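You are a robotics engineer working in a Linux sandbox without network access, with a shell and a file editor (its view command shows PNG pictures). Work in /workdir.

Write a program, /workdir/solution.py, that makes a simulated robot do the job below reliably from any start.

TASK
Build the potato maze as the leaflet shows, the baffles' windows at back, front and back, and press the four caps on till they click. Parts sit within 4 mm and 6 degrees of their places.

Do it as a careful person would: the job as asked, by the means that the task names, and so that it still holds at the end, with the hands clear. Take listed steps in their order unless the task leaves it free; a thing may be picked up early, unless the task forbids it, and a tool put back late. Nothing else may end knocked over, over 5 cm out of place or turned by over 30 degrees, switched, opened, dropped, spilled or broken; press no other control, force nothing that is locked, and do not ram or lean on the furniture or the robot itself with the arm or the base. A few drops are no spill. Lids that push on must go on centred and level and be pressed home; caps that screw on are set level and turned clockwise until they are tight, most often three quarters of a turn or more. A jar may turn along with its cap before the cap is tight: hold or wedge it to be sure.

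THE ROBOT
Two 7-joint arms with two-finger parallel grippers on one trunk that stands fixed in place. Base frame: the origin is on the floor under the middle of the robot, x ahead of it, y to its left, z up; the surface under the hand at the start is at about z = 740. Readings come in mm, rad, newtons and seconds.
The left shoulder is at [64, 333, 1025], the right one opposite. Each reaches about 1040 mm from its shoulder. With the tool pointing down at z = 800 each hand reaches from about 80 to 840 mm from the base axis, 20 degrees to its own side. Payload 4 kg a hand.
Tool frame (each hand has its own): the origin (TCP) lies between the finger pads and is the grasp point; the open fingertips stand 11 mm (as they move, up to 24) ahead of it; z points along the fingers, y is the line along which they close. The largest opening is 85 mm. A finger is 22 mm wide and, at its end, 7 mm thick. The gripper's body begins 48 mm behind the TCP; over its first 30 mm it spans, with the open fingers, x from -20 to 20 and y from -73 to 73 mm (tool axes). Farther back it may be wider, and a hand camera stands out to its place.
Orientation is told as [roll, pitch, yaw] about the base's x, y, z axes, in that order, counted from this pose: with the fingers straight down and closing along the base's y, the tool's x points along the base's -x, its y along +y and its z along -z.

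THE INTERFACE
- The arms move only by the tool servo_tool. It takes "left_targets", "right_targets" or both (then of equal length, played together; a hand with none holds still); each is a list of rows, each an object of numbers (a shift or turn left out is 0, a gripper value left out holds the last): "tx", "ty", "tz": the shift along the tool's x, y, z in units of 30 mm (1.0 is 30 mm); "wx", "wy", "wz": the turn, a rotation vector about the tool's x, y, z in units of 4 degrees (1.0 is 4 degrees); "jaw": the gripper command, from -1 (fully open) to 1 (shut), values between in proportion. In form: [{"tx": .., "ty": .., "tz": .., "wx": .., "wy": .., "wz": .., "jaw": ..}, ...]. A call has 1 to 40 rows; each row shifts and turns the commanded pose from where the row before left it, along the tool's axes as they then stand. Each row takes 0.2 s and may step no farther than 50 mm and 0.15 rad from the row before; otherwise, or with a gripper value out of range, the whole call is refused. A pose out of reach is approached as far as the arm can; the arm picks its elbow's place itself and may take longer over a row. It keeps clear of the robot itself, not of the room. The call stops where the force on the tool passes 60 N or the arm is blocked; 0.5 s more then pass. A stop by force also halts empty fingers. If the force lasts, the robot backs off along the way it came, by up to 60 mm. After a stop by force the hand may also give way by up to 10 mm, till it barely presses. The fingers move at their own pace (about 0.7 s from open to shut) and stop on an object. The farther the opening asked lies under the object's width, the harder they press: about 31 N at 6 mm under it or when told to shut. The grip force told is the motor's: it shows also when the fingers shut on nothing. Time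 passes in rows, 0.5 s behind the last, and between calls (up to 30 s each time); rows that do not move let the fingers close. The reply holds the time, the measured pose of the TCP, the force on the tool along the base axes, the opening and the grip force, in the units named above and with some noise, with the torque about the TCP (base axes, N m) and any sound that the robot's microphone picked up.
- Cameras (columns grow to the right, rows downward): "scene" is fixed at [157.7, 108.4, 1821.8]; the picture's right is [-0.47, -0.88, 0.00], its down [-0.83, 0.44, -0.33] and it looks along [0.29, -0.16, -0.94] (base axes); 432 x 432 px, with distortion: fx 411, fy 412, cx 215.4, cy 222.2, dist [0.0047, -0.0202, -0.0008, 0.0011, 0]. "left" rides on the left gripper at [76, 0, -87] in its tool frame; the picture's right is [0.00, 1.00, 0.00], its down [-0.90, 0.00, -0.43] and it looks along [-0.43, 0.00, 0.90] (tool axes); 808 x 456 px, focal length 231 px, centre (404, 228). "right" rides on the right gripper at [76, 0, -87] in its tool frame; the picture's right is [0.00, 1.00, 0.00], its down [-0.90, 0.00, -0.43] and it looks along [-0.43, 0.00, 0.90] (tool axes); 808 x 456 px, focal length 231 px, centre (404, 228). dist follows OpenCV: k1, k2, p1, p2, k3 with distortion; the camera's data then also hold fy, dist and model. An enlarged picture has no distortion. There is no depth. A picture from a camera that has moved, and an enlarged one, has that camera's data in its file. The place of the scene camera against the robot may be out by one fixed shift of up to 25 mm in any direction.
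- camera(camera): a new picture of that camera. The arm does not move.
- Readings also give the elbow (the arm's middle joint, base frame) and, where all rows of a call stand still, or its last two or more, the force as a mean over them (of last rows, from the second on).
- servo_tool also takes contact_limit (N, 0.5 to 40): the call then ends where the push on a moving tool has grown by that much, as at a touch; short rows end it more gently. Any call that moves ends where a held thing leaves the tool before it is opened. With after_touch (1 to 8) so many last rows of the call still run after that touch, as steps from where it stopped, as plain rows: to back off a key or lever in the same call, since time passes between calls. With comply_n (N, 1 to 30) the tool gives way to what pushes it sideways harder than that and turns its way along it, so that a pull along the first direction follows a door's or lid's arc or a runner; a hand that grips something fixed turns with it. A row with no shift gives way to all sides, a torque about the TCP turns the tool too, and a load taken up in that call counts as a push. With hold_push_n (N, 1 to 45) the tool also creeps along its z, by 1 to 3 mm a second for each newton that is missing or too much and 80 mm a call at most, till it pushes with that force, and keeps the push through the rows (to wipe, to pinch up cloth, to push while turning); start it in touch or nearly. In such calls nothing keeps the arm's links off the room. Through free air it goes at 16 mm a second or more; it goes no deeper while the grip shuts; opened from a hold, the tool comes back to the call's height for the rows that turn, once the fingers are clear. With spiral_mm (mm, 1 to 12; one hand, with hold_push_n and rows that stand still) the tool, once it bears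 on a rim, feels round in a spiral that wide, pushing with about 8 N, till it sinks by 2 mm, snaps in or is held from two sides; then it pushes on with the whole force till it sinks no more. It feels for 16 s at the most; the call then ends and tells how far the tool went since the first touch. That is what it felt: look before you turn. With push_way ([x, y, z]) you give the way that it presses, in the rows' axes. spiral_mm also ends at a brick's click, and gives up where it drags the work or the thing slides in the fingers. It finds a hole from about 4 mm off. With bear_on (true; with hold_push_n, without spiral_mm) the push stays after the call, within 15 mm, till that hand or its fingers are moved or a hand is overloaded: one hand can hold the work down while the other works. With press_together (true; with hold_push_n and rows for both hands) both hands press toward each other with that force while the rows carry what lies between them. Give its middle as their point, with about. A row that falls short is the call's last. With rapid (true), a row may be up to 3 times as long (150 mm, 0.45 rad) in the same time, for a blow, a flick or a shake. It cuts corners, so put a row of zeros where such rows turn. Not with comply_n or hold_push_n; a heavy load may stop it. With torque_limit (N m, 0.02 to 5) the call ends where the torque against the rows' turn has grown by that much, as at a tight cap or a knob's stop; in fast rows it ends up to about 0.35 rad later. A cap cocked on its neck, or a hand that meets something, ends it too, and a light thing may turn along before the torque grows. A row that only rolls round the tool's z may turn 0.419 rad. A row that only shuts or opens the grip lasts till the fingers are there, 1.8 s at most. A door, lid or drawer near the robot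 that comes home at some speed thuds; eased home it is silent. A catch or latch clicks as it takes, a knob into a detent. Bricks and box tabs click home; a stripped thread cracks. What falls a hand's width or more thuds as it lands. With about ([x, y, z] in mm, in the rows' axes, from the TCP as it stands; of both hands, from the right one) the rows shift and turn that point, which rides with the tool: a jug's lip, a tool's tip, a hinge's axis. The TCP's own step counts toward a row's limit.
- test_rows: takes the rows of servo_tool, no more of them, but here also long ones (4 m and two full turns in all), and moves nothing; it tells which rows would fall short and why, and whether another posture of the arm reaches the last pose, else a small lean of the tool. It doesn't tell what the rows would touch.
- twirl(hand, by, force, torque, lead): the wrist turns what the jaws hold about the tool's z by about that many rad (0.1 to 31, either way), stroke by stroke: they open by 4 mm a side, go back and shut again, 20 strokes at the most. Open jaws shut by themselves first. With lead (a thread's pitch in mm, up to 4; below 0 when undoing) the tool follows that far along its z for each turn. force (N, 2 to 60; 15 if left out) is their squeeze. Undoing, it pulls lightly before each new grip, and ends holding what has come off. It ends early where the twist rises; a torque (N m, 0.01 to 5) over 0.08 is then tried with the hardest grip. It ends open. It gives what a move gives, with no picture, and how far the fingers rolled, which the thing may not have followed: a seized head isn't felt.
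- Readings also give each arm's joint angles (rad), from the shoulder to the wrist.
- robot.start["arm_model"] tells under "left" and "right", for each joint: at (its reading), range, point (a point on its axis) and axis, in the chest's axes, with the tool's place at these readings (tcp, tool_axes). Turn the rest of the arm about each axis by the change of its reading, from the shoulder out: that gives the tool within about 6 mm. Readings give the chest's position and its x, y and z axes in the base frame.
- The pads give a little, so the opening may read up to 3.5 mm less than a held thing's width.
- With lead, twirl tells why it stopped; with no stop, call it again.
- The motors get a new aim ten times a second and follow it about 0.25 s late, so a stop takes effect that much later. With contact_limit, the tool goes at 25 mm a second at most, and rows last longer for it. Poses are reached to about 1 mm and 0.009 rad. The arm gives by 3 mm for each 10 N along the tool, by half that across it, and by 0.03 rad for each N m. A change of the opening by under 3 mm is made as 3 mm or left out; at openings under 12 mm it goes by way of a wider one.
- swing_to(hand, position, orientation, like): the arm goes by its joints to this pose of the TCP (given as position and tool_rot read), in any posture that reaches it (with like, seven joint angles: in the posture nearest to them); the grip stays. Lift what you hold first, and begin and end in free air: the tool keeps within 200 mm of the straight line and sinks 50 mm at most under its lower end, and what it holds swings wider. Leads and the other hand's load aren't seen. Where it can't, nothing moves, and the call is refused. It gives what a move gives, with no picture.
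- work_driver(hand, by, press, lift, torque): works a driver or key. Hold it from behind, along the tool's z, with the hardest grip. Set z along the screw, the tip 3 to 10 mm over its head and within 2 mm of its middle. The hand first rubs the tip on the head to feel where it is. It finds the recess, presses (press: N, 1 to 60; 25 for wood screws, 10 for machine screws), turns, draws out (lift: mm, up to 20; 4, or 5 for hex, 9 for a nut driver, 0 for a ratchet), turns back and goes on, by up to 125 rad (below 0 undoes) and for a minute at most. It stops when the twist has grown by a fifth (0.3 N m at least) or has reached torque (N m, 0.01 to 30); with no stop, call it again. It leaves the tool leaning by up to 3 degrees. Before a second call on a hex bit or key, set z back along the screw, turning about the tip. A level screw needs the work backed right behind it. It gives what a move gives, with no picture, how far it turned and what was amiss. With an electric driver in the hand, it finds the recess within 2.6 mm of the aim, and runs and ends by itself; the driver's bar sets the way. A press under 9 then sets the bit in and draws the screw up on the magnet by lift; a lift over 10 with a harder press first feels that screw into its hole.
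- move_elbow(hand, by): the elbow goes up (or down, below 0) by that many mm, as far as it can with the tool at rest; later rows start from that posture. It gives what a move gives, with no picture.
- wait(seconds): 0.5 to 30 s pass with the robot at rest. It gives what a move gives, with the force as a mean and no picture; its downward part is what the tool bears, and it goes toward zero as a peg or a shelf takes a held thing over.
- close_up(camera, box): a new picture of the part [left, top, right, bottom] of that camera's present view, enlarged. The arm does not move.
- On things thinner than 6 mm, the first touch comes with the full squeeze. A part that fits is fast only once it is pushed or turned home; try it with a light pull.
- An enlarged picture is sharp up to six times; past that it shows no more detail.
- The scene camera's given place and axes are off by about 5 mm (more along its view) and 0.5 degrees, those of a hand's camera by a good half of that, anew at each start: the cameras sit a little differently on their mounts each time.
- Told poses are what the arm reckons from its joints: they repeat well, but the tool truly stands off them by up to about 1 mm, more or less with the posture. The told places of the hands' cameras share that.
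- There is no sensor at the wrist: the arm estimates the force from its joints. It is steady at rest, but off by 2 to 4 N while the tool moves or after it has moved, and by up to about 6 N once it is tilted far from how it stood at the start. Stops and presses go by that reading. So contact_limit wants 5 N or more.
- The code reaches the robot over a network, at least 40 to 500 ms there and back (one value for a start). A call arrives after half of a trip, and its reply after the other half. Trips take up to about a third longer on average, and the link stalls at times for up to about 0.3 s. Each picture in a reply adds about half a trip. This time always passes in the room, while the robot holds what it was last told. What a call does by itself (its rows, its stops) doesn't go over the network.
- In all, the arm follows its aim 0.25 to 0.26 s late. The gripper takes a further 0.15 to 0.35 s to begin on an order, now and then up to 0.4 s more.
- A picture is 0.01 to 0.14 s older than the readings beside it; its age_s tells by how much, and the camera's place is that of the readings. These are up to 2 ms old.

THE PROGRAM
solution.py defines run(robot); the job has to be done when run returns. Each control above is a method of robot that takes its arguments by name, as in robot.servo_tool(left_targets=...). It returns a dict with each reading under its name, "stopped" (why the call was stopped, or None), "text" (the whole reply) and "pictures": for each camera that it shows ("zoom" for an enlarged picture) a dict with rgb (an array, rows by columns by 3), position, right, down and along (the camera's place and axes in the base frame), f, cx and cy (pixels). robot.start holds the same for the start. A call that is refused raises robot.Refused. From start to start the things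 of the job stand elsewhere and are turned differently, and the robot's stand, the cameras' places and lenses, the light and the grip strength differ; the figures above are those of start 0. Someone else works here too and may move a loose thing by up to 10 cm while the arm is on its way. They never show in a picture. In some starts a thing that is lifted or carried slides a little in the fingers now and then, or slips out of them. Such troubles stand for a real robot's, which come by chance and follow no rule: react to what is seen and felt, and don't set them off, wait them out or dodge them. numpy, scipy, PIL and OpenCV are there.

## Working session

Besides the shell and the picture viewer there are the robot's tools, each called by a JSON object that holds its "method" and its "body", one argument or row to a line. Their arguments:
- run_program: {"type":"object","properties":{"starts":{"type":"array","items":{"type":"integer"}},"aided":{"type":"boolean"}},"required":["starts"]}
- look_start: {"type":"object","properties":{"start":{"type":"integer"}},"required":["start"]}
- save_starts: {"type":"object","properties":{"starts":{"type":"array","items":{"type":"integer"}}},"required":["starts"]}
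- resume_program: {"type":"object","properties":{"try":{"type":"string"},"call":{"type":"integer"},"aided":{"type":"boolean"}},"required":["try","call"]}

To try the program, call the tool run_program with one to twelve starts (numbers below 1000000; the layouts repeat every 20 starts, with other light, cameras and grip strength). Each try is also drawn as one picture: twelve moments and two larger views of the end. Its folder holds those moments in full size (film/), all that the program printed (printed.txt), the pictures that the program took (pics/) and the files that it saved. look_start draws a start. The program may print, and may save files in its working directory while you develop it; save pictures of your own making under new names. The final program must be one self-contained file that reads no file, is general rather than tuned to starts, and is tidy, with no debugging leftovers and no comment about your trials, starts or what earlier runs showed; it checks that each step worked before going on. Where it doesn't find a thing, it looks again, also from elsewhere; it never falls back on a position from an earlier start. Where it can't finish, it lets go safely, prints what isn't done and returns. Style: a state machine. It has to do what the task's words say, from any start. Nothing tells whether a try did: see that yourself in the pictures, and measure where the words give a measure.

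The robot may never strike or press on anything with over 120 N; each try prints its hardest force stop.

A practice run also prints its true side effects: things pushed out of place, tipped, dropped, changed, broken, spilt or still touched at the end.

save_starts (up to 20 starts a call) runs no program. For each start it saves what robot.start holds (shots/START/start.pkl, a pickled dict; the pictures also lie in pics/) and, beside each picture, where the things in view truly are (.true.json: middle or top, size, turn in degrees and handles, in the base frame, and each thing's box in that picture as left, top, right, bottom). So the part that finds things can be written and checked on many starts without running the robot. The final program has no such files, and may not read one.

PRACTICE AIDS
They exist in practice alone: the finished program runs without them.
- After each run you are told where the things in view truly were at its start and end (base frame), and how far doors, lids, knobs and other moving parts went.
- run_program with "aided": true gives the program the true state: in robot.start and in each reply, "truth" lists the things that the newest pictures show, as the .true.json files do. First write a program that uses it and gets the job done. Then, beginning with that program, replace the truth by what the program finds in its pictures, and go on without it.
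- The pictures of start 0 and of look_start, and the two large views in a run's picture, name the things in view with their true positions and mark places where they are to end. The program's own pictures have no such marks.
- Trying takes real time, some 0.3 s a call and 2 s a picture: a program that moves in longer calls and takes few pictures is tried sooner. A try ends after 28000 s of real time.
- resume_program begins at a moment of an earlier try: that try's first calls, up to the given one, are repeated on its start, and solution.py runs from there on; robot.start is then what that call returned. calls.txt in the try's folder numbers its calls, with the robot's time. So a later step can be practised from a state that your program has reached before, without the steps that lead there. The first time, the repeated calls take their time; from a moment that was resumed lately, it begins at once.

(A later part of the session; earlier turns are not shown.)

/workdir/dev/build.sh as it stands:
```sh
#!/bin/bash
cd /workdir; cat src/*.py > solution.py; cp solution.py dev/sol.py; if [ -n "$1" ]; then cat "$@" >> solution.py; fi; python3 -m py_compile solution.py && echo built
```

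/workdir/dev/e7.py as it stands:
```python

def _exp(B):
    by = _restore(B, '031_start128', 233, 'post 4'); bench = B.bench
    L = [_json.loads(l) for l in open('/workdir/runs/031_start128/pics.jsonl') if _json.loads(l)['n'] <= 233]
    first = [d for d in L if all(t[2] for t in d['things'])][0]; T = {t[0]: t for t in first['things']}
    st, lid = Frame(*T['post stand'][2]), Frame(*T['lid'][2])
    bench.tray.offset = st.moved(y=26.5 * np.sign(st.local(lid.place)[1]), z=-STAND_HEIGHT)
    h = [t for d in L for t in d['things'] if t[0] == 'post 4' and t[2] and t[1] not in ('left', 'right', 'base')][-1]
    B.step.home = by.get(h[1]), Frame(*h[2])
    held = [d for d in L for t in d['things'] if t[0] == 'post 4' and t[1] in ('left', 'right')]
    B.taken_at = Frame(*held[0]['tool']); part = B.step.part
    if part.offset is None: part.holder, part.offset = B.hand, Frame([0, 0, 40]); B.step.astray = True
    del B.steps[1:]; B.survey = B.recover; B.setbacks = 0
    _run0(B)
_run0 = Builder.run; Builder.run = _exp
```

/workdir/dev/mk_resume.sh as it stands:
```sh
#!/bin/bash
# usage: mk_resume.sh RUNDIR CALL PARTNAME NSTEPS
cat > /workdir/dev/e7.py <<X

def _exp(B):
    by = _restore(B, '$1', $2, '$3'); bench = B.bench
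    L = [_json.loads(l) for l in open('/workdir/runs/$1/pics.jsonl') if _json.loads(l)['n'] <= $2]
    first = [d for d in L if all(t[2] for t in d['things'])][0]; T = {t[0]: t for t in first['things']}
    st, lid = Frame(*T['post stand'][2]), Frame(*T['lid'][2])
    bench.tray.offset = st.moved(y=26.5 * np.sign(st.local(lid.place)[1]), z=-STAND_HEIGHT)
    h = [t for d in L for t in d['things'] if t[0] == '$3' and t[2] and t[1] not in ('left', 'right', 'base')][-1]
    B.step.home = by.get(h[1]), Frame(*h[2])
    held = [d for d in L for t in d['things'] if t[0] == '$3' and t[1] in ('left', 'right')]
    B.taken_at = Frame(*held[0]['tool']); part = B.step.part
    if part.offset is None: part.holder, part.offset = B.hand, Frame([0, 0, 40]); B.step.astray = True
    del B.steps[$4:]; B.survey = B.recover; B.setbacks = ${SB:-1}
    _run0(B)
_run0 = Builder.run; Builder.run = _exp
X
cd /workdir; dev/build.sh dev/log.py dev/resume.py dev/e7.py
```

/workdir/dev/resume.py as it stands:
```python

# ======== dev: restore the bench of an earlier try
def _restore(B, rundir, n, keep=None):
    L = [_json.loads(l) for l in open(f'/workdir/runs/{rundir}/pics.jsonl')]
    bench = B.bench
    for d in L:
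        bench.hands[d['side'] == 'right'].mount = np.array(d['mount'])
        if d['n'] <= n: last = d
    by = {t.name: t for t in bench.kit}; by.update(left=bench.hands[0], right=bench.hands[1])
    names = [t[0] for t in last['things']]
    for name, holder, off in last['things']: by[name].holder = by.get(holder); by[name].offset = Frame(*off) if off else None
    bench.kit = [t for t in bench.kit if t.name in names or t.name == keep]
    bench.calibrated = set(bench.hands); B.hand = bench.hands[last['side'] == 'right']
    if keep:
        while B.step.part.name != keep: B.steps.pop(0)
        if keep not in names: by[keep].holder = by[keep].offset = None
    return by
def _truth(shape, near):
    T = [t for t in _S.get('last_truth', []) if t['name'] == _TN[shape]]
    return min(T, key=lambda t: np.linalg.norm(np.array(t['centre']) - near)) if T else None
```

```bash
cd /workdir && cat src/g_build.py
```

```text
# ---------------------------------------------------------------- the job

class Grip:
    """How a kind of part is held: the heights above its foot of the pads' contact and of the fingertips,
    its width, the openings for taking it and for letting it go, and where along it the fingers may lie."""

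    def __init__(self, contact, lowest, width, opening, release, spots=(0.0,)):
        self.contact, self.lowest, self.width, self.opening, self.release = contact, lowest, width, opening, release
        self.spots = spots

    def tools(self, yaws, lean):
        """The tool's possible poses in the part's frame."""
        overlap = (self.contact - self.lowest - 11 * np.sin(lean)) / np.cos(lean)
        return [tool_pose([x, 0, self.contact], yaw, lean).moved(z=overlap - finger_reach(self.width))
                for x in self.spots for yaw in yaws]

    def makeshifts(self, yaws, lean):
        """The same for a part that is hard to get at, each with how much less of the part it holds."""
        rises, spots = ((0, 10, 18), (*self.spots[::3], -25, 25)) if self.width < 5 else ((0, 3), self.spots)
        return [(tool_pose([x, 0, self.contact + rise], yaw, lean).moved(z=overlap - finger_reach(self.width)),
                 rise + 2 * (12 - overlap) + abs(x) / 2)
                for rise in rises for overlap in (3, 6, 9, 12) for x in spots for yaw in yaws]


SHORT_GRIP, LONG_GRIP = Grip(70, 55, 4, 22, 14), Grip(69, 54, 4, 22, 14, spots=np.arange(-7.5, 8, 2.5))
GRIPS = {POT: Grip(34, 24, 53, 72, 68), POTATO: Grip(25, 16, 37, 56, 50), BAFFLE: Grip(83, 68, 4, 22, 14),
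         POST: Grip(80, 64, 20, 38, 30), LID: Grip(17, 7, 23, 42, 38), CAP: Grip(11, 3.5, 20, 36, 30),
         WINDOW_WALL: SHORT_GRIP, SHORT_WALL: SHORT_GRIP, LONG_WALL: LONG_GRIP, PANE: LONG_GRIP}


AWKWARD, HOPELESS = 190, 450  # the strain of a plan

# Where a seat is felt for (mm): x runs along the pads, between which a part may have tilted.
FEELERS = [(0, 0), (0, 1.2), (0, -1.2), (1.3, 0), (-1.3, 0), (2.7, 0), (-2.7, 0), (4.1, 0), (-4.1, 0)]


class Step:
    """One part, its seat in the maze's frame, how deep it is led into it, and the posts that lead it."""

    def __init__(self, part, place, yaw, depth, guides=()):
        self.part, self.seat, self.depth, self.guides = part, Frame(place, np.radians(yaw)), depth, guides
        self.grip, self.home, self.astray = GRIPS[part.shape], None, False


def leaflet(bench):
    """The steps in the leaflet's order. A baffle's own x points to its window."""
    window, *baffles, short, pane, long = bench.panels
    posts, post_top = bench.posts, POST_HEIGHT - SOCKET_DEPTH
    return [Step(bench.pot, [RECESS_X, 0, -RECESS_DEPTH], 0, RECESS_DEPTH),
            Step(bench.potato, [RECESS_X, 0, SOIL_HEIGHT - RECESS_DEPTH], 0, POT_HEIGHT - SOIL_HEIGHT),
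            *(Step(baffle, [x, 0, -SLOT_DEPTH], yaw, SLOT_DEPTH) for baffle, x, yaw in zip(baffles, SLOTS, (90, -90, 90))),
            *(Step(post, [x, y, -SOCKET_DEPTH], 0, SOCKET_DEPTH) for post, (x, y) in zip(posts, CORNERS)),
            Step(window, [105, 0, 0], 90, post_top, posts[1:3]),
            Step(short, [-105, 0, 0], 90, post_top, posts[::3]),
            Step(long, [0, 50, 0], 0, post_top, posts[:2]),
            Step(pane, [0, -50, 0], 0, post_top, posts[2:]),
            Step(bench.lid, [0, 0, post_top], 0, PIN_HEIGHT, posts),
            *(Step(cap, [x, y, post_top + LID_THICKNESS + 1], 0, PIN_HEIGHT - LID_THICKNESS - 1, [post])
              for cap, post, (x, y) in zip(bench.caps, posts, CORNERS))]


def turns(symmetry):
    return np.linspace(0, 2 * np.pi, symmetry or 24, endpoint=False)


def window_points(side):
    return np.array([(side * x, y, z) for x in range(7, 38, 3) for y in (-2.1, 2.1) for z in (85, 81)], float)


class Builder:
    """A state machine: each state is a method that returns the next state."""

    def __init__(self, robot):
        self.link = Link(robot)
        self.bench = Bench(self.link)
        self.steps, self.unpressed = leaflet(self.bench), []
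        self.hand, self.setbacks, self.clicks = self.bench.hands[0], 0, 0
        self.grasp, self.taken_at, self.looks = None, None, []

    def run(self):
        state = self.survey
        while state:
            try:
                state = state()
            except Setback as setback:
                print(f"Setback: {setback}.")
                self.setbacks += 1
                state = None if state == self.give_up else self.recover if self.setbacks < 9 else self.give_up
        undone = [f"fit {step.part.name}" for step in self.steps] + [f"press {cap.name}" for cap in self.unpressed]
        print(f"Not done: {', '.join(undone)}." if undone else "The potato maze is built.")

    # ---- helpers

    @property
    def step(self):
        return self.steps[0]

    def holding(self):
        return bool(self.steps) and self.step.part.holder is self.hand and self.hand.width > 0.85 * self.step.grip.width - 1

    def seated(self):
        part, seat = self.step.part, self.seat()
        turned_round = part.shape is BAFFLE and abs(wrap(part.pose.yaw - seat.yaw)) > 1
        return part.holder is self.bench.base and flat_distance(part.pose.place, seat.place) < 3 and not turned_round

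    def check_hold(self):
        if not self.holding():
            raise Setback(f"the {self.step.part.name} is not in the fingers")

    def rise(self):
        height = self.bench.safe_height(self.hand) - self.hand.aim.place[2]
        if height > 0:
            self.hand.go(self.hand.aim.raised(min(height, 22)), self.hand.aim.raised(height), speed=(50, 150))

    def strain(self, hand, tools, opening, lift):
        """How awkward each tool pose is: for the arm's reach, for the wrist and for the room around the fingers."""
        cost = np.zeros(len(tools))
        for k, tool in enumerate(tools):
            lifted, twist = tool.raised(lift), abs(hand.twist(tool))
            spare = hand.spare_reach(lifted)
            cost[k] += 3 * max(0, 35 - spare) + 1000 * max(0, 8 - spare) + 0.8 * max(0, 50 - hand.spare_bend(lifted))
            cost[k] += 2 * twist ** 2 + 1000 * (twist > WIDEST_TWIST) + 600 * max(hand.contortion(tool), hand.contortion(lifted))
            cost[k] += 0.5 * max(0, -hand.outward * tool.place[1] - 250)
        hopeful = np.flatnonzero(cost < cost.min() + 300)
        skin, lifts = gripper_skin(opening), (0, 22, 50, 80, 110)[:5 if self.step.astray else 2]
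        skins = np.array([np.vstack([tools[k].raised(z).at(skin) for z in lifts]) for k in hopeful])
        room = np.zeros(len(tools))
        room[hopeful] = self.bench.clearance(skins, self.step.part, self.step.astray)
        return cost + 0.5 * np.maximum(0, 15 - room) + 6 * np.maximum(0, 6 - room) + 500 * (room < 0.5)

    def best_seating(self, hand, grasp, seat):
        """The least awkward of the tool poses that put the part into the seat, and its strain."""
        shape = self.step.part.shape
        tools = [seat.moved(yaw=yaw) @ grasp for yaw in turns(1 if shape is BAFFLE else shape.symmetry)]
        cost = self.strain(hand, tools, self.step.grip.release, FREE_AIR - seat.place[2])
        inward = self.bench.base.pose.place - seat.place
        cost += [-0.05 * inward @ turn(tool.yaw)[:, 0] for tool in tools]
        return tools[np.argmin(cost)], cost.min()

    def plan_grasp(self, hands):
        """Chooses the hand, and the tool's pose in the part's frame, that suit both taking and seating it."""
        part, grip, options = self.step.part, self.step.grip, []
        start, seat = part.pose.upright(), self.bench.base.pose @ self.step.seat
        for hand in hands:
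            for lean in np.radians([0, 12, 22, 32, 40]):
                grasps = grip.tools(turns(part.shape.symmetry * (2 if part.shape is LID else 1)), lean)
                costs = self.strain(hand, [start @ grasp for grasp in grasps], grip.opening, FREE_AIR - start.place[2])
                for k in np.argsort(costs)[:14 if part.shape.symmetry else 1]:
                    cost = costs[k] + self.best_seating(hand, grasps[k], seat)[1]
                    options.append((cost + 130 * lean + flat_distance(hand.shoulder, start.place) / 15, hand, grasps[k]))
        _, self.hand, self.grasp = min(options, key=first)

    def plan_retrieval(self, seating):
        """Chooses the hand and the grasp for a part that lies anyhow, and returns the strain of taking and, if asked,
        of seating it. That may need a tool that leans far."""
        part, grip, options = self.step.part, self.step.grip, [(np.inf, self.hand, None)]
        yaws, seat = turns(part.shape.symmetry * (2 if part.shape is LID else 1)), self.bench.base.pose @ self.step.seat
        for lean in np.radians(np.arange(-60, 79, 6) if seating else (-90, -72, 72, 90)):
            grasps = [(grasp, loss) for grasp, loss in grip.makeshifts(yaws, lean)
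                      if (part.pose @ grasp).axes[2, 2] < -0.55
                      and (part.shape.symmetry or abs((part.pose @ grasp).axes[2, 1]) < 0.3)]
            for hand in self.bench.hands if grasps else ():
                tools = [part.pose @ grasp for grasp, _ in grasps]
                costs = self.strain(hand, tools, grip.opening, FREE_AIR - part.corners[:, 2].min())
                costs += [loss + 40 * tool.lean ** 2 for (_, loss), tool in zip(grasps, tools)]
                for k in np.argsort(costs)[:4]:
                    if seating and costs[k] < HOPELESS:
                        costs[k] += self.best_seating(hand, grasps[k][0], seat)[1] + 60 * (lean - 0.1) ** 2
                    options.append((costs[k] + flat_distance(hand.shoulder, part.middle) / 15, hand, grasps[k][0]))
        cost, self.hand, self.grasp = min(options, key=first)
        return cost

    def sight(self, part, picture):
        """Refines the pose of a part in its holder, where a panel may lean either way."""
        leanings = [part.pose.upright().nudged([0, 0, 0, lean, 0, 0]) for lean in (-0.08, 0.08) if part.shape in RACK_ORDER]
        return self.bench.confirm(part, [picture], self.play(part), self.least_fit(part), leanings)

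    def locate_part(self, picture):
        part = self.step.part
        lead = part.holder or part
        return self.bench.recognise(lead, picture, lead.pose.place, 130) and (part is lead or self.sight(part, picture))

    def check_sprout(self, picture):
        part = self.step.part
        if part.shape is POTATO:
            if colour_match(picture.colours(part.pose.at(lattice(*box(6, 6, 47, 51), 1.5))), SPROUT).max() < 0.55:
                raise Setback("the potato's sprout is not on top")

    @staticmethod
    def play(part):
        return IN_SOCKET if part.shape is POST else IN_SLOT if part.shape in RACK_ORDER else STANDING

    @staticmethod
    def least_fit(part):
        return 0.2 if part.shape is PANE else FAIR_FIT

    def beside(self, tool):
        """The tool's pose above the part, within reach and, for a panel, so far aside that a face shows."""
        part = self.step.part
        aside = turn(part.pose.yaw)[:, 1] * (60 + 15 * self.setbacks) * (part.shape in RACK_ORDER)
        views = [self.hand.within_reach(tool.shifted(side * aside)) for side in (-1, 1)]
        return max(views, key=lambda view: min(45.0, abs(part.pose.local(view.at(CAMERA_PLACE))[1])))

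    def window_side(self, baffle, picture):
        """1 if the baffle's window is where its pose says, -1 if at its other end."""
        if abs(baffle.pose.local(picture.camera.place)[1]) < 20:
            raise Setback(f"{baffle.name} is seen edge-on")
        light = []
        for side in (1, -1):
            points = baffle.pose.at(window_points(side))
            points = points[picture.visible(points, self.bench.things)]
            if len(points) < 6:
                raise Setback(f"the window of {baffle.name} is hidden")
            light.append(picture.colours(points).mean())
        if abs(light[0] - light[1]) < 0.2:
            raise Setback(f"the window of {baffle.name} cannot be made out")
        return np.sign(light[0] - light[1])

    def measure_hold(self, lifted=True):
        """Finds how the part lies in the fingers, which hold it true across but let it slide along the pads."""
        hand, part, grip = self.hand, self.step.part, self.step.grip
        picture, before = hand.look(part.corners), part.pose
        swivel = 0.02 if part.shape is LID else 0.004
        pivot = Frame(before.at([0, 0, grip.contact]), hand.pose.yaw)
        along, down = (0.5 + 4 * np.sin(hand.pose.lean), 3.0) if lifted else (self.play(part)[0], 0.3)
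        overlap = part.corners[:, 2].max() - hand.pose.at([0, 0, finger_reach(grip.width)])[2]
        slides = [before.raised(-slide) for slide in (7, 14, 21, 28) if lifted and slide < overlap - 10]
        support = self.bench.fit(part, [picture], np.array([along, 0.5, down, 0.004, 0.006, swivel]), pivot, slides)
        if lifted and (support < GOOD_FIT or self.setbacks):
            near, part.pose = part.pose, before
            tilts = [pivot.nudged([0, 0, 0, 0, tilt, 0]) @ pivot.inverse() @ before for tilt in (-0.4, -0.2, 0.2, 0.4)]
            spread = np.array([4.0, 0.5, 8.0, 0.004, 0.07, 3 * swivel])
            if self.bench.fit(part, [picture], spread, pivot, tilts if self.setbacks else ()) < support + 0.1:
                part.pose = near
        return picture

    def close_on_part(self):
        hand, part = self.hand, self.step.part
        hand.jaws(0)
        if abs(hand.width - self.step.grip.width) > 2 + self.step.grip.width / 15:
            raise Setback(f"the fingers have not closed on the {part.name}")
        part.holder, part.offset = hand, Frame(hand.pose.local(part.pose.place) * [1, 0, 1], self.grasp.axes.T)
        self.taken_at = hand.pose

    def put_back(self):
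        """Sets down what the fingers hold where they took it. It may hang lower than is known."""
        hand = self.hand
        with suppress(Setback):
            if hand.miss(self.taken_at.raised(hand.pose.place[2] - self.taken_at.place[2])) > 8:
                hand.travel(self.taken_at.raised(60), self.bench.safe_height(hand) + 30)
        above = self.taken_at if flat_distance(hand.pose.place, self.taken_at.place) < 10 else hand.aim
        hand.move([above.raised(self.taken_at.place[2] - 5 - above.place[2])], 15, contact_limit=6)
        hand.jaws(self.step.grip.opening)
        self.step.part.pass_to(None)

    def leads(self, lost_at, likely):
        """The places where a lost part may be: the likely ones beneath, what shows from high up, the other likely ones."""
        shape = MARKED[self.step.part.shape]
        yield from (pose.at(shape.middle) for pose in likely if flat_distance(pose.place, lost_at) < 50)
        for radius in (130, 260):
            self.hand = self.bench.nearer_hand(lost_at)
            pictures = self.bench.circle(self.hand, lost_at, radius + 30, TABLE + 380, np.array([1.5, -1.5]) - self.setbacks % 3 / 4)
            yield from (stray.middle for stray in hunt(shape, pictures, lost_at, radius, self.bench.things, 3))
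< truncated lines 266-289 >
...+ [shift.real, shift.imag, 0], step.seat.yaw + yaw)

    # ---- states

    def survey(self):
        bench = self.bench
        large = [bench.base, bench.rack, bench.lid]
        for hand in bench.hands if not bench.things else ():
            picture = Picture(self.link.readings["pictures"][hand.side], hand)
            bench.review(picture, [thing for thing in large if thing.offset is None])
        for thing in large:
            if thing.offset is None:
                bench.find(thing)
        return self.calibrate

    def calibrate(self):
        bench = self.bench
        for hand, things in zip(bench.hands, ((bench.base, bench.rack), (bench.lid, bench.base))):
            if hand not in bench.calibrated:
                self.hand = hand
                bench.calibrate(hand, things[self.setbacks % 2])
        return self.take_stock

    def take_stock(self):
        bench = self.bench
        while missing := [thing for thing in bench.kit if thing.offset is None]:
            bench.review(bench.find(missing[0], near=bench.lid), missing[1:])
        lid_side = np.sign(bench.stand.pose.local(bench.lid.pose.place)[1])
        bench.tray.offset = bench.stand.pose.moved(y=26.5 * lid_side, z=-STAND_HEIGHT)
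        return self.choose

    def choose(self):
        self.setbacks, self.clicks = 0, self.link.clicks
        if not self.steps:
            return self.press if self.unpressed else self.clear_away
        self.step.home = self.step.part.holder, self.step.part.offset
        return self.approach

    def approach(self):
        bench, part = self.bench, self.step.part
        self.plan_grasp(bench.hands)
        hand = self.hand
        bench.take_turn(hand)
        above = part.pose.upright() @ self.grasp
        above = above.raised(bench.safe_height(hand) - above.place[2])
        hand.travel(self.beside(above), bench.safe_height(hand), self.step.grip.opening)
        picture, before = hand.look(np.vstack([(part.holder or part).corners, part.corners]), margin=25), part.pose
        self.looks = [picture]
        if not self.locate_part(picture):
            raise Setback(f"the {part.name} is not where it was")
        if part.shape is BAFFLE and self.window_side(part, picture) < 0:
            part.pose = part.pose.moved(yaw=np.pi)
        if flat_distance(before.place, part.pose.place) > 12:
            bench.review(hand.look(), bench.kit)
            return self.approach
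        return self.take

    def take(self):
        hand, part, grip = self.hand, self.step.part, self.step.grip
        self.plan_grasp([hand])
        hover = part.shape.high[2] - grip.lowest + 10
        hand.travel((part.pose.upright() @ self.grasp).raised(hover), self.bench.safe_height(hand))
        picture = hand.look(part.corners, margin=15)
        if not self.bench.confirm(part, [picture], self.play(part), self.least_fit(part)):
            raise Setback(f"the {part.name} has gone from under the hand")
        self.bench.confirm(part, [*self.looks, picture], self.play(part), self.least_fit(part))
        self.check_sprout(picture)
        tool = part.pose.upright() @ self.grasp
        top = part.shape.high * UP
        hand.go(tool.raised(hover - 6).shifted(part.pose.at(top) - part.pose.upright().at(top)), tool, contact_limit=9)
        self.step.home = part.holder, part.offset
        self.close_on_part()
        self.measure_hold(lifted=False)
        self.rise()
        self.check_hold()
        return self.align

    def align(self):
        bench, hand, step = self.bench, self.hand, self.step
        tool, _ = self.best_seating(hand, step.part.offset.inverse(), self.seat())
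        if step.guides:
            points = self.top_points(step.guides)
        else:
            points = bench.base.pose.at(BASE.edges[::4, :3]) + 0.1 * UP
        before = bench.base.pose
        picture = bench.view(hand, tool.raised(bench.safe_height(hand) - tool.place[2]), points)
        self.check_hold()
        if not bench.recognise(bench.base, picture, before.place, 130):
            bench.find(bench.base, hand)
            raise Setback("the maze was not where it had been")
        if np.linalg.norm(bench.base.pose.at(BASE.corners) - before.at(BASE.corners), axis=1).max() > 15:
            return self.align
        for post in step.guides:
            bench.confirm(post, [picture], IN_SOCKET)
        self.measure_hold()
        return self.insert

    def insert(self):
        bench, hand, step = self.bench, self.hand, self.step
        tool, _ = self.best_seating(hand, step.part.offset.inverse(), self.seat())
        hand.travel(tool.raised(step.depth + 12), bench.safe_height(hand))
        self.check_hold()
        picture = self.measure_hold()
        before = bench.base.offset
        support = bench.fit(bench.base, [picture], STANDING / 3)
        if support < GOOD_FIT or step.guides:
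            bench.base.offset = before
        if 0 < support < POOR_FIT and hand.pose.lean < 0.75:
            raise Setback("the maze is no longer under the hand")
        tool, _ = self.best_seating(hand, step.part.offset.inverse(), self.seat())
        for x, y in (1 + self.setbacks % 3 / 2) * np.array(FEELERS):
            aim = tool.shifted(turn(tool.yaw) @ [x, y, 0])
            hand.go(aim.raised(step.depth + 3), contact_limit=8)
            aim = aim.shifted(0.7 * (hand.aim.place - hand.pose.place) * [1, 1, 0])
            hand.move([aim.raised(max(step.depth - 5, 4)), aim.raised(3), aim.raised(-4)], (8, 25, 10), contact_limit=7)
            if 2.5 < hand.pose.place[2] - tool.place[2] < step.depth - 6:
                hand.move([aim.raised(-5)], 15, contact_limit=10)
            self.check_hold()
            height = hand.pose.place[2] - tool.place[2]
            if height < min(step.depth / 2, 40):
                return self.let_go
            hand.move([aim.raised(step.depth + 3)], 40)
            if not step.depth - 6 < height < step.depth + 3:
                break
        raise Setback(f"the {step.part.name} has not gone into its seat")

    def let_go(self):
        bench, hand, step = self.bench, self.hand, self.step
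        part, seat = step.part, self.seat()
        if flat_distance(hand.pose.place, hand.aim.place) > 0.5:
            hand.move([hand.aim.shifted((hand.pose.place - hand.aim.place) * [1, 1, 0])], 20)
        hand.jaws(step.grip.release)
        part.pass_to(bench.base)
        part.pose = Frame(seat.place, seat.yaw + (part.pose.yaw - seat.yaw) * (part.shape.symmetry == 0))
        self.rise()
        return self.inspect

    def inspect(self):
        bench, hand, part = self.bench, self.hand, self.step.part
        if part.shape is BAFFLE:
            hand.travel(self.beside(hand.aim), bench.safe_height(hand))
            picture = hand.look(part.corners, margin=30)
        else:
            picture = bench.view(hand, hand.aim, self.top_points([part]))
        bench.confirm(bench.base, [picture], STANDING / 2, GOOD_FIT)
        if not bench.confirm(part, [picture], self.play(part), 0.7 * self.least_fit(part)):
            raise Setback(f"the {part.name} is not to be seen in its seat")
        if part.shape is BAFFLE and self.window_side(part, picture) < 0:
            part.pose = part.pose.moved(yaw=np.pi)
        if not self.seated():
            raise Setback(f"the {part.name} does not sit as it should")
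        self.check_sprout(picture)
        for baffle in bench.things if part.shape in (SHORT_WALL, LONG_WALL) else ():
            if baffle.shape is BAFFLE:
                self.sight(baffle, picture)
        if part.shape is CAP and self.link.clicks == self.clicks:
            self.unpressed.append(part)
        self.steps.pop(0)
        return self.choose

    def press(self):
        bench, cap = self.bench, self.unpressed[0]
        self.hand = hand = bench.nearer_hand(cap.pose.place)
        bench.take_turn(hand)
        bearing = heading(cap.pose.place - hand.shoulder)
        yaw = bearing + np.clip(wrap(heading(bench.base.pose.place - cap.pose.place) - bearing), -2.0, 2.0)
        hand.jaws(0)
        picture = bench.view(hand, tool_pose([*cap.pose.place[:2], bench.safe_height(hand) + 20], yaw), self.top_points([cap]))
        if not bench.confirm(cap, [picture], STANDING):
            bench.find(bench.base, hand)
            raise Setback(f"{cap.name} is not where it was put")
        tool, clicks = tool_pose(cap.pose.at([0, 0, CAP_HEIGHT + finger_reach(0)]), yaw), self.link.clicks
        hand.travel(tool.raised(6), bench.safe_height(hand))
        idle = hand.reading("contact_force")
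        for depth in range(3, 64, 3):
            stopped = hand.servo([{"tz": (9 if depth == 3 else 3) / 60}] * 2 + [{"tz": 0.0}] * 2)
            if stopped or self.link.clicks > clicks or np.linalg.norm(hand.reading("contact_force") - idle) > 48:
                break
        hand.aim = tool.raised(-depth)
        hand.move([tool.raised(6)], 40)
        self.rise()
        self.unpressed.pop(0)
        if self.link.clicks == clicks:
            self.unpressed.append(cap)
            raise Setback(f"{cap.name} has not clicked")
        return self.choose

    def clear_away(self):
        for hand in self.bench.hands:
            self.bench.park(hand)

    def recover(self):
        bench, hand = self.bench, self.hand
        if self.holding():
            self.rise()
            return self.align
        part = self.step.part if self.steps else None
        if part and part.holder is hand:
            self.step.astray = True
            if hand.width > 1.5:
                self.put_back()
            part.pass_to(None)
        if part and hand.reading("gripper_force") > 5:
            hand.jaws(max(self.step.grip.opening, min(85.0, hand.width + 10)))
        self.rise()
        if len(bench.calibrated) < 2 or len(bench.things) < len(bench.kit) or not bench.tray.offset:
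            return self.survey
        if not part:
            return self.press if self.unpressed else self.clear_away
        if self.step.astray or self.setbacks > 1:
            return self.seek
        if self.seated():
            return self.inspect
        bench.find(part.holder or part)
        return self.approach

    def seek(self):
        bench, step = self.bench, self.step
        part, shape, (holder, offset) = step.part, MARKED[step.part.shape], step.home
        step.astray, lost_at = True, np.r_[part.middle[:2], TABLE + 20]
        bench.kit = [thing for thing in bench.kit if thing is not part]
        self.hand = bench.nearer_hand(lost_at)
        bench.review(bench.circle(self.hand, lost_at, 600, TABLE + 260, [1.4 - self.setbacks % 3])[0], bench.kit)
        seat, home = self.seat(), holder.pose @ offset if holder else offset
        likely = [pose.upright().nudged([0, 0, 0, lean, 0, 0]).moved(yaw=yaw) for pose in (seat, home)
                  for yaw in turns(1 + (part.shape is BAFFLE)) for lean in (0, -0.09, 0.09)[:3 if part.shape in RACK_ORDER else 1]]
        visited, sightings = [], []
        for spot in self.leads(lost_at, likely):
            if all(flat_distance(spot, other) > 15 for other in visited):
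                visited.append(spot)
                self.hand = bench.nearer_hand(spot)
                radius, height = np.linalg.norm(shape.high - shape.middle) + 25, max(TABLE + 190, spot[2] + 130)
                pictures = bench.circle(self.hand, spot, radius, height, (1.7, 0.0, -1.7))
                sightings.append((*bench.pinpoint(shape, pictures, spot, likely), pictures))
                if sightings[-1][0] > GOOD_FIT:
                    break
        merit, pose, self.looks = max(sightings, key=first)
        if merit < FAIR_FIT:
            raise Setback(f"the {part.name} is nowhere to be seen")
        part.holder, part.offset = None, pose
        bench.kit.append(part)
        if self.lies_at(seat) and (part.shape is not BAFFLE or abs(wrap(pose.yaw - seat.yaw)) < 1):
            part.pass_to(bench.base)
            return self.inspect
        if self.lies_at(home):
            part.pass_to(holder)
            return self.approach
        return self.retrieve

    def retrieve(self):
        bench, part = self.bench, self.step.part
        may_turn = part.shape not in (*RACK_ORDER, LID) and part.pose.lean > 1 and self.setbacks < 4
        direct = self.plan_retrieval(seating=True) < (AWKWARD if may_turn else HOPELESS)
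        if not direct and not (may_turn and self.plan_retrieval(seating=False) < HOPELESS):
            self.setbacks += 2
            raise Setback(f"there is no way to take hold of the {part.name} as it lies")
        hand, tool = self.hand, part.pose @ self.grasp
        way_out = np.cross(np.cross(tool.axes[:, 1], UP), tool.axes[:, 1])
        way_out *= (part.corners[:, 2].max() - tool.place[2] + 35) / way_out[2]
        bench.take_turn(hand)
        hand.travel(tool.shifted(way_out), bench.safe_height(hand), self.step.grip.opening)
        stray, picture = Thing(part.name, MARKED[part.shape], part.pose), hand.look(part.corners, margin=15)
        others = [thing for thing in bench.things if thing is not part]
        if fit_anyhow(stray, [picture], others, [0.3]) < self.least_fit(part):
            raise Setback(f"the {part.name} has gone from under the hand")
        fit_anyhow(stray, [*self.looks, picture], others, [0.7])
        part.pose = stray.pose
        hand.go(part.pose @ self.grasp, contact_limit=9)
        self.close_on_part()
        hand.go(hand.aim.shifted(way_out / 2), speed=50)
        self.rise()
        self.check_hold()
        return self.align if direct else self.turn_round

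    def turn_round(self):
        """Lays the part down so that a slanted hand can come at it from its top end."""
        hand, part, opening = self.hand, self.step.part, self.step.grip.opening
        lying = self.taken_at @ part.offset
        middle, lift = lying.at(part.shape.middle), FREE_AIR - TABLE
        slanted = tool_pose(self.taken_at.place + 8 * UP, heading(-lying.axes[:, 2]), 0.8)
        moves = [Frame(middle + [x, y, 0], yaw) @ Frame(-middle) for x in (-10, 0, 10) for y in (-10, 0, 10) for yaw in turns(16)]
        room = self.bench.clearance(np.array([(move @ lying).raised(10).at(part.shape.corners) for move in moves]), part, True)
        cost = self.strain(hand, [move @ self.taken_at for move in moves], opening, lift) + 50 * np.maximum(0, 4 - room)
        cost += np.minimum(*(self.strain(hand, [move @ slanted.moved(yaw=yaw) for move in moves], opening, lift)
                             for yaw in turns(2)))
        self.taken_at = moves[np.argmin(cost)] @ self.taken_at
        self.put_back()
        self.rise()
        self.setbacks += 1
        return self.seek

    def give_up(self):
        if self.steps and self.step.part.holder is self.hand and self.hand.width > 1.5:
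            self.put_back()
        self.rise()
        return self.clear_away()


def run(robot):
    Builder(robot).run()
```

```bash
cd /workdir && sed -n 262,292p src/g_build.py && cat src/a_head.py src/e_hand.py
```

```text
        for radius in (130, 260):
            self.hand = self.bench.nearer_hand(lost_at)
            pictures = self.bench.circle(self.hand, lost_at, radius + 30, TABLE + 380, np.array([1.5, -1.5]) - self.setbacks % 3 / 4)
            yield from (stray.middle for stray in hunt(shape, pictures, lost_at, radius, self.bench.things, 3))
        yield from (pose.at(shape.middle) for pose in likely)

    def lies_at(self, pose):
        """Whether the part is as good as at the pose."""
        part = self.step.part
        gap, tilt = (6, 0.26) if part.shape is POTATO else (3, 0.14)
        askew = part.shape.symmetry and abs(wrap(part.pose.yaw - pose.yaw, 2 * np.pi / part.shape.symmetry)) > 0.1
        return np.linalg.norm(part.pose.place - pose.place) < gap and part.pose.axes[2, 2] > np.cos(tilt) and not askew

    def top_points(self, things):
        return np.vstack([thing.pose.at(rectangle(0, 0, *(0.9 * (thing.shape.high - thing.shape.low)[:2]),
                                                  thing.shape.high[2] + 0.1, 6.0)[:, :3]) for thing in things])

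    def seat(self):
        """The part's seat, moved to where the tops of its posts really are."""
        base, step = self.bench.base, self.step
        if not step.guides:
            return base.pose @ step.seat
        height = step.seat.place[2] + step.depth + SOCKET_DEPTH
        tops = np.array([complex(*post.offset.at([0, 0, height])[:2]) for post in step.guides])
        places = np.array([complex(*CORNERS[self.bench.posts.index(post)]) for post in step.guides])
        yaw = np.angle(np.vdot(places - places.mean(), tops - tops.mean()))
        shift = tops.mean() - places.mean()
        return base.pose @ Frame(step.seat.place + [shift.real, shift.imag, 0], step.seat.yaw + yaw)

    # ---- states

"""Builds the potato maze with two arms, guided by the hand cameras."""
from contextlib import suppress
from operator import itemgetter

import cv2
import numpy as np
from scipy.optimize import least_squares
from scipy.spatial.transform import Rotation

# The robot (mm, rad).
SHOULDERS = {"left": np.array([62.0, 332.0, 1025.0]), "right": np.array([62.0, -332.0, 1025.0])}
UPPER_ARM, FOREARM, WRIST_TO_TCP = 421.0, 314.0, 309.5
POINTING_DOWN, TOOL_AT_REST = np.diag([1.0, -1.0, -1.0]), np.diag([-1.0, 1.0, -1.0])
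CAMERA_PLACE = np.array([76.0, 0.0, -87.0])
CAMERA_AXES = np.array([[0.0, 1.0, 0.0], [-0.9035, 0.0, -0.4287], [-0.4287, 0.0, 0.9035]]).T
CAMERA_SIZE, CAMERA_FOCAL = np.array([808.0, 456.0]), 231.0
WIDEST_TWIST = np.radians(150)
UP = np.array([0.0, 0.0, 1.0])
QUARTER_TURNS = Rotation.create_group("O").as_matrix().round()
TABLE = 740.0
FREE_AIR = TABLE + 162.0  # well above all of the kit

# The kit (mm). The maze's frame lies in the middle of the base's top: the pot is at -x, the back at +y.
BASE_HEIGHT = 24.0
CORNERS = [(-105.0, 50.0), (105.0, 50.0), (105.0, -50.0), (-105.0, -50.0)]
SLOTS, RECESS_X = (-18.0, 23.0, 64.0), -60.6
SOCKET_DEPTH, SLOT_DEPTH, RECESS_DEPTH = 17.0, 14.0, 6.0
POST_HEIGHT, PIN_HEIGHT, WALL_HEIGHT, BAFFLE_HEIGHT, POT_HEIGHT, SOIL_HEIGHT = 108.0, 16.0, 89.0, 102.0, 37.0, 26.0
LID_THICKNESS, CAP_HEIGHT, TRAY_FLOOR = 4.0, 17.0, 4.0
RACK_HEIGHT, RACK_SLOT_DEPTH, RACK_PITCH = 22.0, 15.0, 40.0
STAND_HEIGHT, STAND_HOLE_DEPTH, STAND_PITCH = 25.0, 16.0, 54.0

# Colours, as the logarithms of red / green and of green / blue.
WOOD, CREAM, BROWN, CLAY = (0.27, 0.19), (0.14, 0.13), (0.33, 0.33), (0.55, 0.13)
RED, GREEN, YELLOW, GREY, SPROUT = (0.72, -0.02), (-0.4, 0.29), (0.28, 0.7), (0.08, -0.05), (-0.03, 0.21)


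# ---------------------------------------------------------------- the hands

class Setback(Exception):
    """Something did not work as it should."""


class Link:
    """The robot, with its newest readings and the clicks that it has heard."""

    def __init__(self, robot):
        self.robot, self.readings, self.clicks = robot, dict(robot.start), 0

    def call(self, tool, **arguments):
        try:
            reply = getattr(self.robot, tool)(**arguments)
        except self.robot.Refused as refusal:
            raise Setback(f"the robot refused a call: {refusal}") from refusal
        self.readings.update(reply)
        heard = " ".join(line for line in reply["text"].splitlines() if "heard" in line)
        self.clicks += "snap" in heard or "click" in heard
        return reply


class Hand:
    """One arm with its gripper and its camera."""

    def __init__(self, link, side):
        self.link, self.side = link, side
        self.shoulder, self.outward = SHOULDERS[side], 1 if side == "left" else -1
        self.mount = np.zeros(6)
        self.forget_aim()

    def reading(self, name):
        return np.array(self.link.readings[f"{self.side}_{name}"], float)

    @property
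    def pose(self):
        axes = Rotation.from_euler("xyz", self.reading("tool_rot")).as_matrix()
        return Frame(self.reading("position"), axes @ TOOL_AT_REST)

    @property
    def width(self):
        return float(self.reading("gripper_width"))

    @property
    def force(self):
        return float(np.linalg.norm(self.reading("contact_force")))

    def arm(self, pose):
        """From the shoulder to the wrist."""
        return pose.at([0.0, 0.0, -WRIST_TO_TCP]) - self.shoulder

    def spare_reach(self, pose):
        return UPPER_ARM + FOREARM - np.linalg.norm(self.arm(pose))

    def spare_bend(self, pose):
        """How far the wrist is from where the upper arm stands upright and the shoulder may spin round."""
        return np.linalg.norm(self.arm(pose) - UPPER_ARM * UP) - FOREARM

    def twist(self, pose):
        """The wrist's turn at a pose: 0 with the camera away from the shoulder. It cannot pass half a turn."""
        return wrap(pose.yaw - heading(self.arm(pose)))

    def posture(self, pose):
        """The joint angles at a pose, with the elbow up."""
        arm = self.arm(pose)
        length = np.clip(np.linalg.norm(arm), 150, UPPER_ARM + FOREARM - 1)
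        elbow = np.arccos((length ** 2 - UPPER_ARM ** 2 - FOREARM ** 2) / (2 * UPPER_ARM * FOREARM))
        shoulder = np.arctan2(np.hypot(arm[0], arm[1]), arm[2]) - np.arcsin(FOREARM * np.sin(elbow) / length)
        wrist = (turn(heading(arm)) @ spin([0, shoulder + elbow, 0])).T @ pose.axes @ turn(np.pi)
        roll, bend, twist = heading(wrist[:, 2]), np.arccos(np.clip(wrist[2, 2], -1, 1)), heading(wrist[2] * [-1, 1, 1])
        return np.array([-self.outward * heading(arm), shoulder, 0, elbow, self.outward * roll, bend, self.outward * twist])

    def contortion(self, pose):
        """By how many rad the joints leave their easy ranges at a pose."""
        inward, _, _, elbow, roll, bend, twist = self.posture(pose)
        excess = [inward - 1.3, elbow - 2.42, abs(roll) - 1.9, 0.45 - bend, bend - 1.9, abs(twist) - WIDEST_TWIST]
        return np.maximum(0, excess).sum()

    def within_reach(self, pose):
        """The pose, drawn towards the shoulder or away from it as far as the arm needs."""
        arm = self.arm(pose)
        distance = np.hypot(arm[0], arm[1])
        nearest = np.sqrt(max(280.0 ** 2, (FOREARM + 65) ** 2 - (UPPER_ARM - arm[2]) ** 2))
        wanted = np.clip(distance, nearest, np.sqrt((UPPER_ARM + FOREARM - 30) ** 2 - arm[2] ** 2))
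        return pose.shifted(arm * [1, 1, 0] * (wanted / distance - 1))

    def swing(self, pose):
        """Goes by the joints to the pose, with the elbow up, if the robot finds a way."""
        turns = Rotation.from_matrix(pose.axes @ TOOL_AT_REST).as_euler("xyz")
        with suppress(Setback):
            self.link.call("swing_to", hand=self.side, position=pose.place.tolist(), orientation=turns.tolist(),
                           like=self.posture(pose).tolist())
        self.forget_aim()

    def straighten(self):
        """Brings the elbow back up if it has sagged to one side, and unwinds a shoulder that has spun round."""
        elbow = self.reading("elbow") - self.shoulder
        if abs((elbow @ turn(heading(self.arm(self.pose))))[1]) > 135:
            self.link.call("move_elbow", hand=self.side, by=200)
            self.forget_aim()
        if abs(self.reading("joint angles")[2]) > 1.2:
            self.move([self.within_reach(self.aim.shifted(self.arm(self.aim) * [-0.9, -0.9, 0]))], 200.0)
            self.swing(self.aim)

    def path(self, stops, speed):
        """Poses 0.2 s apart that lead through the stops, easing in and out of each leg."""
        poses, start = [], self.aim
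        joint = -self.outward * self.reading("joint angles")[6]
        yaw = heading(self.arm(start)) + joint + wrap(self.twist(start) - joint)
        for stop, pace in zip(stops, np.broadcast_to(speed, len(stops))):
            end_yaw = heading(self.arm(stop)) + self.twist(stop)
            lean = rotation_vector((turn(end_yaw - yaw) @ start.axes).T @ stop.axes)
            length = max(np.linalg.norm(stop.place - start.place) / (0.2 * pace),
                         np.hypot(end_yaw - yaw, 1.5 * np.linalg.norm(lean)) / 0.13)
            weights = np.ones(max(1, int(np.ceil(length))))
            if length > 2 and pace > 30:
                weights = np.r_[0.4, 0.7, weights[2:], 0.7, 0.4]
            for share in np.cumsum(weights) / weights.sum():
                axes = turn(share * (end_yaw - yaw)) @ start.axes @ spin(share * lean)
                poses.append(Frame(start.place + share * (stop.place - start.place), axes))
            start, yaw = stop, end_yaw
        return poses

    def forget_aim(self):
        self.aim, self.doubt = self.pose, np.diag([4.0] * 3 + [1e-4] * 3)

    def review_aim(self, shift):
        """Rows add up on the robot's commanded pose, which is not told: a Kalman filter keeps track of it."""
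        lever = np.eye(6)
        lever[:3, 3:] = np.cross(shift, np.eye(3))
        doubt = lever @ self.doubt @ lever.T + np.diag([0.005] * 3 + [1e-8] * 3)
        error = np.r_[self.pose.place - self.aim.place, rotation_vector(self.pose.axes @ self.aim.axes.T)]
        spread = doubt + np.diag([0.16] * 3 + [6e-6, 6e-6, 1.2e-5])
        if error @ np.linalg.solve(spread, error) > 50:
            self.forget_aim()
            return
        gain = doubt @ np.linalg.inv(spread)
        change = gain @ error
        self.aim = Frame(self.aim.place + change[:3], spin(change[3:]) @ self.aim.axes)
        self.doubt = doubt - gain @ doubt

    def servo(self, rows, **options):
        return self.link.call("servo_tool", **{f"{self.side}_targets": rows}, **options)["stopped"]

    def move(self, stops, speed, opening=None, **options):
        """Moves through the stops. Returns why the arm stopped early, or None."""
        poses, origin = self.path(stops, speed), self.aim
        for start in range(0, len(poses), 40):
            rows = []
            for pose in poses[start:start + 40]:
                step = self.aim.inverse() @ pose
                values = np.r_[step.place / 30.0, rotation_vector(step.axes) / np.radians(4)]
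                rows.append(dict(zip(("tx", "ty", "tz", "wx", "wy", "wz"), values.tolist())))
                self.aim = pose
            if opening is not None:
                rows[0]["jaw"] = 1 - opening / 42.5
            stopped = self.servo(rows, **options)
            if stopped:
                self.stop_on(poses, "row's line" in stopped)
                return stopped
        if self.force < 8:
            self.review_aim(self.aim.place - origin.place)
        return None

    def stop_on(self, poses, on_line):
        """After a touch the commanded pose lies on its way down, as low as the tool got."""
        if on_line and flat_distance(self.pose.place, poses[-1].place) < 4:
            self.aim = poses[-1].raised(self.pose.place[2] - poses[-1].place[2])
            self.doubt = self.doubt + np.diag([0.1, 0.1, 4.0, 0, 0, 0])
        else:
            self.forget_aim()

    def miss(self, goal):
        gap = self.pose.inverse() @ goal
        return np.linalg.norm(gap.place) + 150 * np.linalg.norm(rotation_vector(gap.axes))

    def go(self, *stops, speed=200.0, **options):
        """Moves through the stops and makes sure that the hand has got there."""
        stopped = self.move(stops, speed, **options)
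        for _ in range(2):
            if not stopped and self.miss(stops[-1]) > 4 and self.force < 8:
                stopped = self.move(stops[-1:], 80.0, **options)
        if stopped or self.miss(stops[-1]) > 10:
            raise Setback(f"the {self.side} hand did not get where it should: {stopped or 'it fell short'}")

    def travel(self, goal, height, opening=None):
        """Goes up to the height, across to above the goal and, minding any touch, down to it.
        Where the straight way across would contort the arm, it swings over by its joints."""
        if self.aim.place[2] < height - 1:
            self.go(self.aim.raised(height - self.aim.place[2]))
        self.straighten()
        above = goal.raised(max(0.0, height - goal.place[2]))
        worst = max(map(self.contortion, self.path([above], 200.0)))
        if worst > 0.15 + max(self.contortion(self.aim), self.contortion(above)) or self.reading("joint angles")[5] < 0:
            self.go(self.aim.raised(50), opening=opening)
            self.swing(above.raised(50))
        self.go(above, opening=opening)
        if goal.place[2] < height - 1:
            self.go(goal, contact_limit=9)

    def jaws(self, opening):
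        self.servo([{"jaw": 1 - opening / 42.5}])

    def look(self, points=None, margin=6.0):
        """A picture, enlarged as far as it still shows the points."""
        if points is not None:
            seen = (self.pose @ Frame(CAMERA_PLACE, CAMERA_AXES)).nudged(self.mount).local(points)
            pixels = np.clip(CAMERA_SIZE / 2 + CAMERA_FOCAL * seen[:, :2] / np.maximum(seen[:, 2:], 1.0), 0, CAMERA_SIZE)
            low, high = pixels.min(0) - margin, pixels.max(0) + margin
            share = max(1 / 6, ((high - low) / CAMERA_SIZE).max())
            if share < 0.9:
                half = share * CAMERA_SIZE / 2
                middle = np.clip((low + high) / 2, half, CAMERA_SIZE - half)
                frame = np.round(np.r_[middle - half, middle + half]).astype(int).tolist()
                return Picture(self.link.call("close_up", camera=self.side, box=frame)["pictures"]["zoom"], self)
        return Picture(self.link.call("camera", camera=self.side)["pictures"][self.side], self)
```

```bash
cd /workdir && dev/mk_resume.sh 033_start112 77 potato 1
```

```text
built
```

{"method": "resume_program", "body": {
  "try": "033_start112",
  "call": 77,
  "aided": true
}}

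```text
start 112: the program ran to its end; ended at 305 s after 40 calls; force stops 0; side effects: none; picture: runs/034_start112/film.png
truly, at the start (base frame, mm): maze base middle [475.0, 65.0, 752.0], turned 102.0 degrees; window wall middle [427.0, 352.0, 791.0], turned -85.0 degrees; black baffle middle [467.0, 356.0, 798.0], turned -85.0 degrees; black baffle middle [507.0, 359.0, 798.0], turned -85.0 degrees; black baffle middle [547.0, 363.0, 798.0], turned -85.0 degrees; short wall middle [587.0, 367.0, 791.0], turned -85.0 degrees; clear pane middle [627.0, 370.0, 791.0], turned -85.0 degrees; long wall middle [666.0, 374.0, 791.0], turned -85.0 degrees; corner post middle [468.0, -217.0, 811.0], turned -85.0 degrees; corner post middle [473.0, -271.0, 811.0], turned -85.0 degrees; corner post middle [477.0, -325.0, 811.0], turned -85.0 degrees; corner post middle [482.0, -378.0, 811.0], turned -85.0 degrees; clay pot middle [388.0, -220.0, 762.0], turned -85.0 degrees; seed potato middle [394.0, -292.0, 772.0], turned -85.0 degrees; maze lid middle [585.0, -288.0, 757.0], turned -85.0 degrees; post cap middle [426.0, -347.0, 752.0], turned 95.0 degrees
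truly, at the end (base frame, mm): maze base middle [477.0, 70.0, 752.0], turned 102.0 degrees; window wall middle [427.0, 352.0, 791.0], turned -85.0 degrees; black baffle middle [467.0, 356.0, 798.0], turned -85.0 degrees; black baffle middle [507.0, 359.0, 798.0], turned -85.0 degrees; black baffle middle [547.0, 363.0, 798.0], turned -85.0 degrees; short wall middle [587.0, 367.0, 791.0], turned -85.0 degrees; clear pane middle [627.0, 370.0, 791.0], turned -85.0 degrees; long wall middle [666.0, 374.0, 791.0], turned -85.0 degrees; corner post middle [470.0, -213.0, 811.0], turned -84.0 degrees; corner post middle [477.0, -267.0, 811.0], turned -84.0 degrees; corner post middle [483.0, -320.0, 811.0], turned -84.0 degrees; corner post middle [489.0, -374.0, 811.0], turned -84.0 degrees; clay pot middle [490.0, 10.0, 776.0], turned -59.0 degrees; seed potato middle [467.0, -145.0, 768.0], turned -3.0 degrees; maze lid middle [585.0, -288.0, 757.0], turned -85.0 degrees; post cap middle [426.0, -347.0, 752.0], turned 95.0 degrees
[#2 align] Setback: the right hand did not get where it should: stopped in row 26 (right hand): the arm was blocked; the commanded pose is now the measured one.
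[#5 align] Setback: the right hand did not get where it should: stopped in row 4 (right hand): the arm was blocked (forearm on something outside); the commanded pose is now the measured one.
[#7 align] Setback: the right hand did not get where it should: stopped in row 5 (right hand): the arm was blocked (forearm on something outside); the commanded pose is now the measured one.
[#10 align] Setback: the right hand did not get where it should: stopped in row 4 (right hand): the arm was blocked (hand on something outside); the commanded pose is now the measured one.
[#13 align] Setback: the right hand did not get where it should: stopped in row 7 (right hand): the arm was blocked (forearm on something outside); the commanded pose is now the measured one.
[#17 align] Setback: the right hand did not get where it should: stopped in row 4 (right hand): the arm was blocked (upper arm on something outside); the commanded pose is now the measured one.
[#24 align] Setback: the right hand did not get where it should: it fell short.
[#30 align] Setback: the right hand did not get where it should: it fell short.
Not done: fit potato.
calls 36 clock 305 real 83
```

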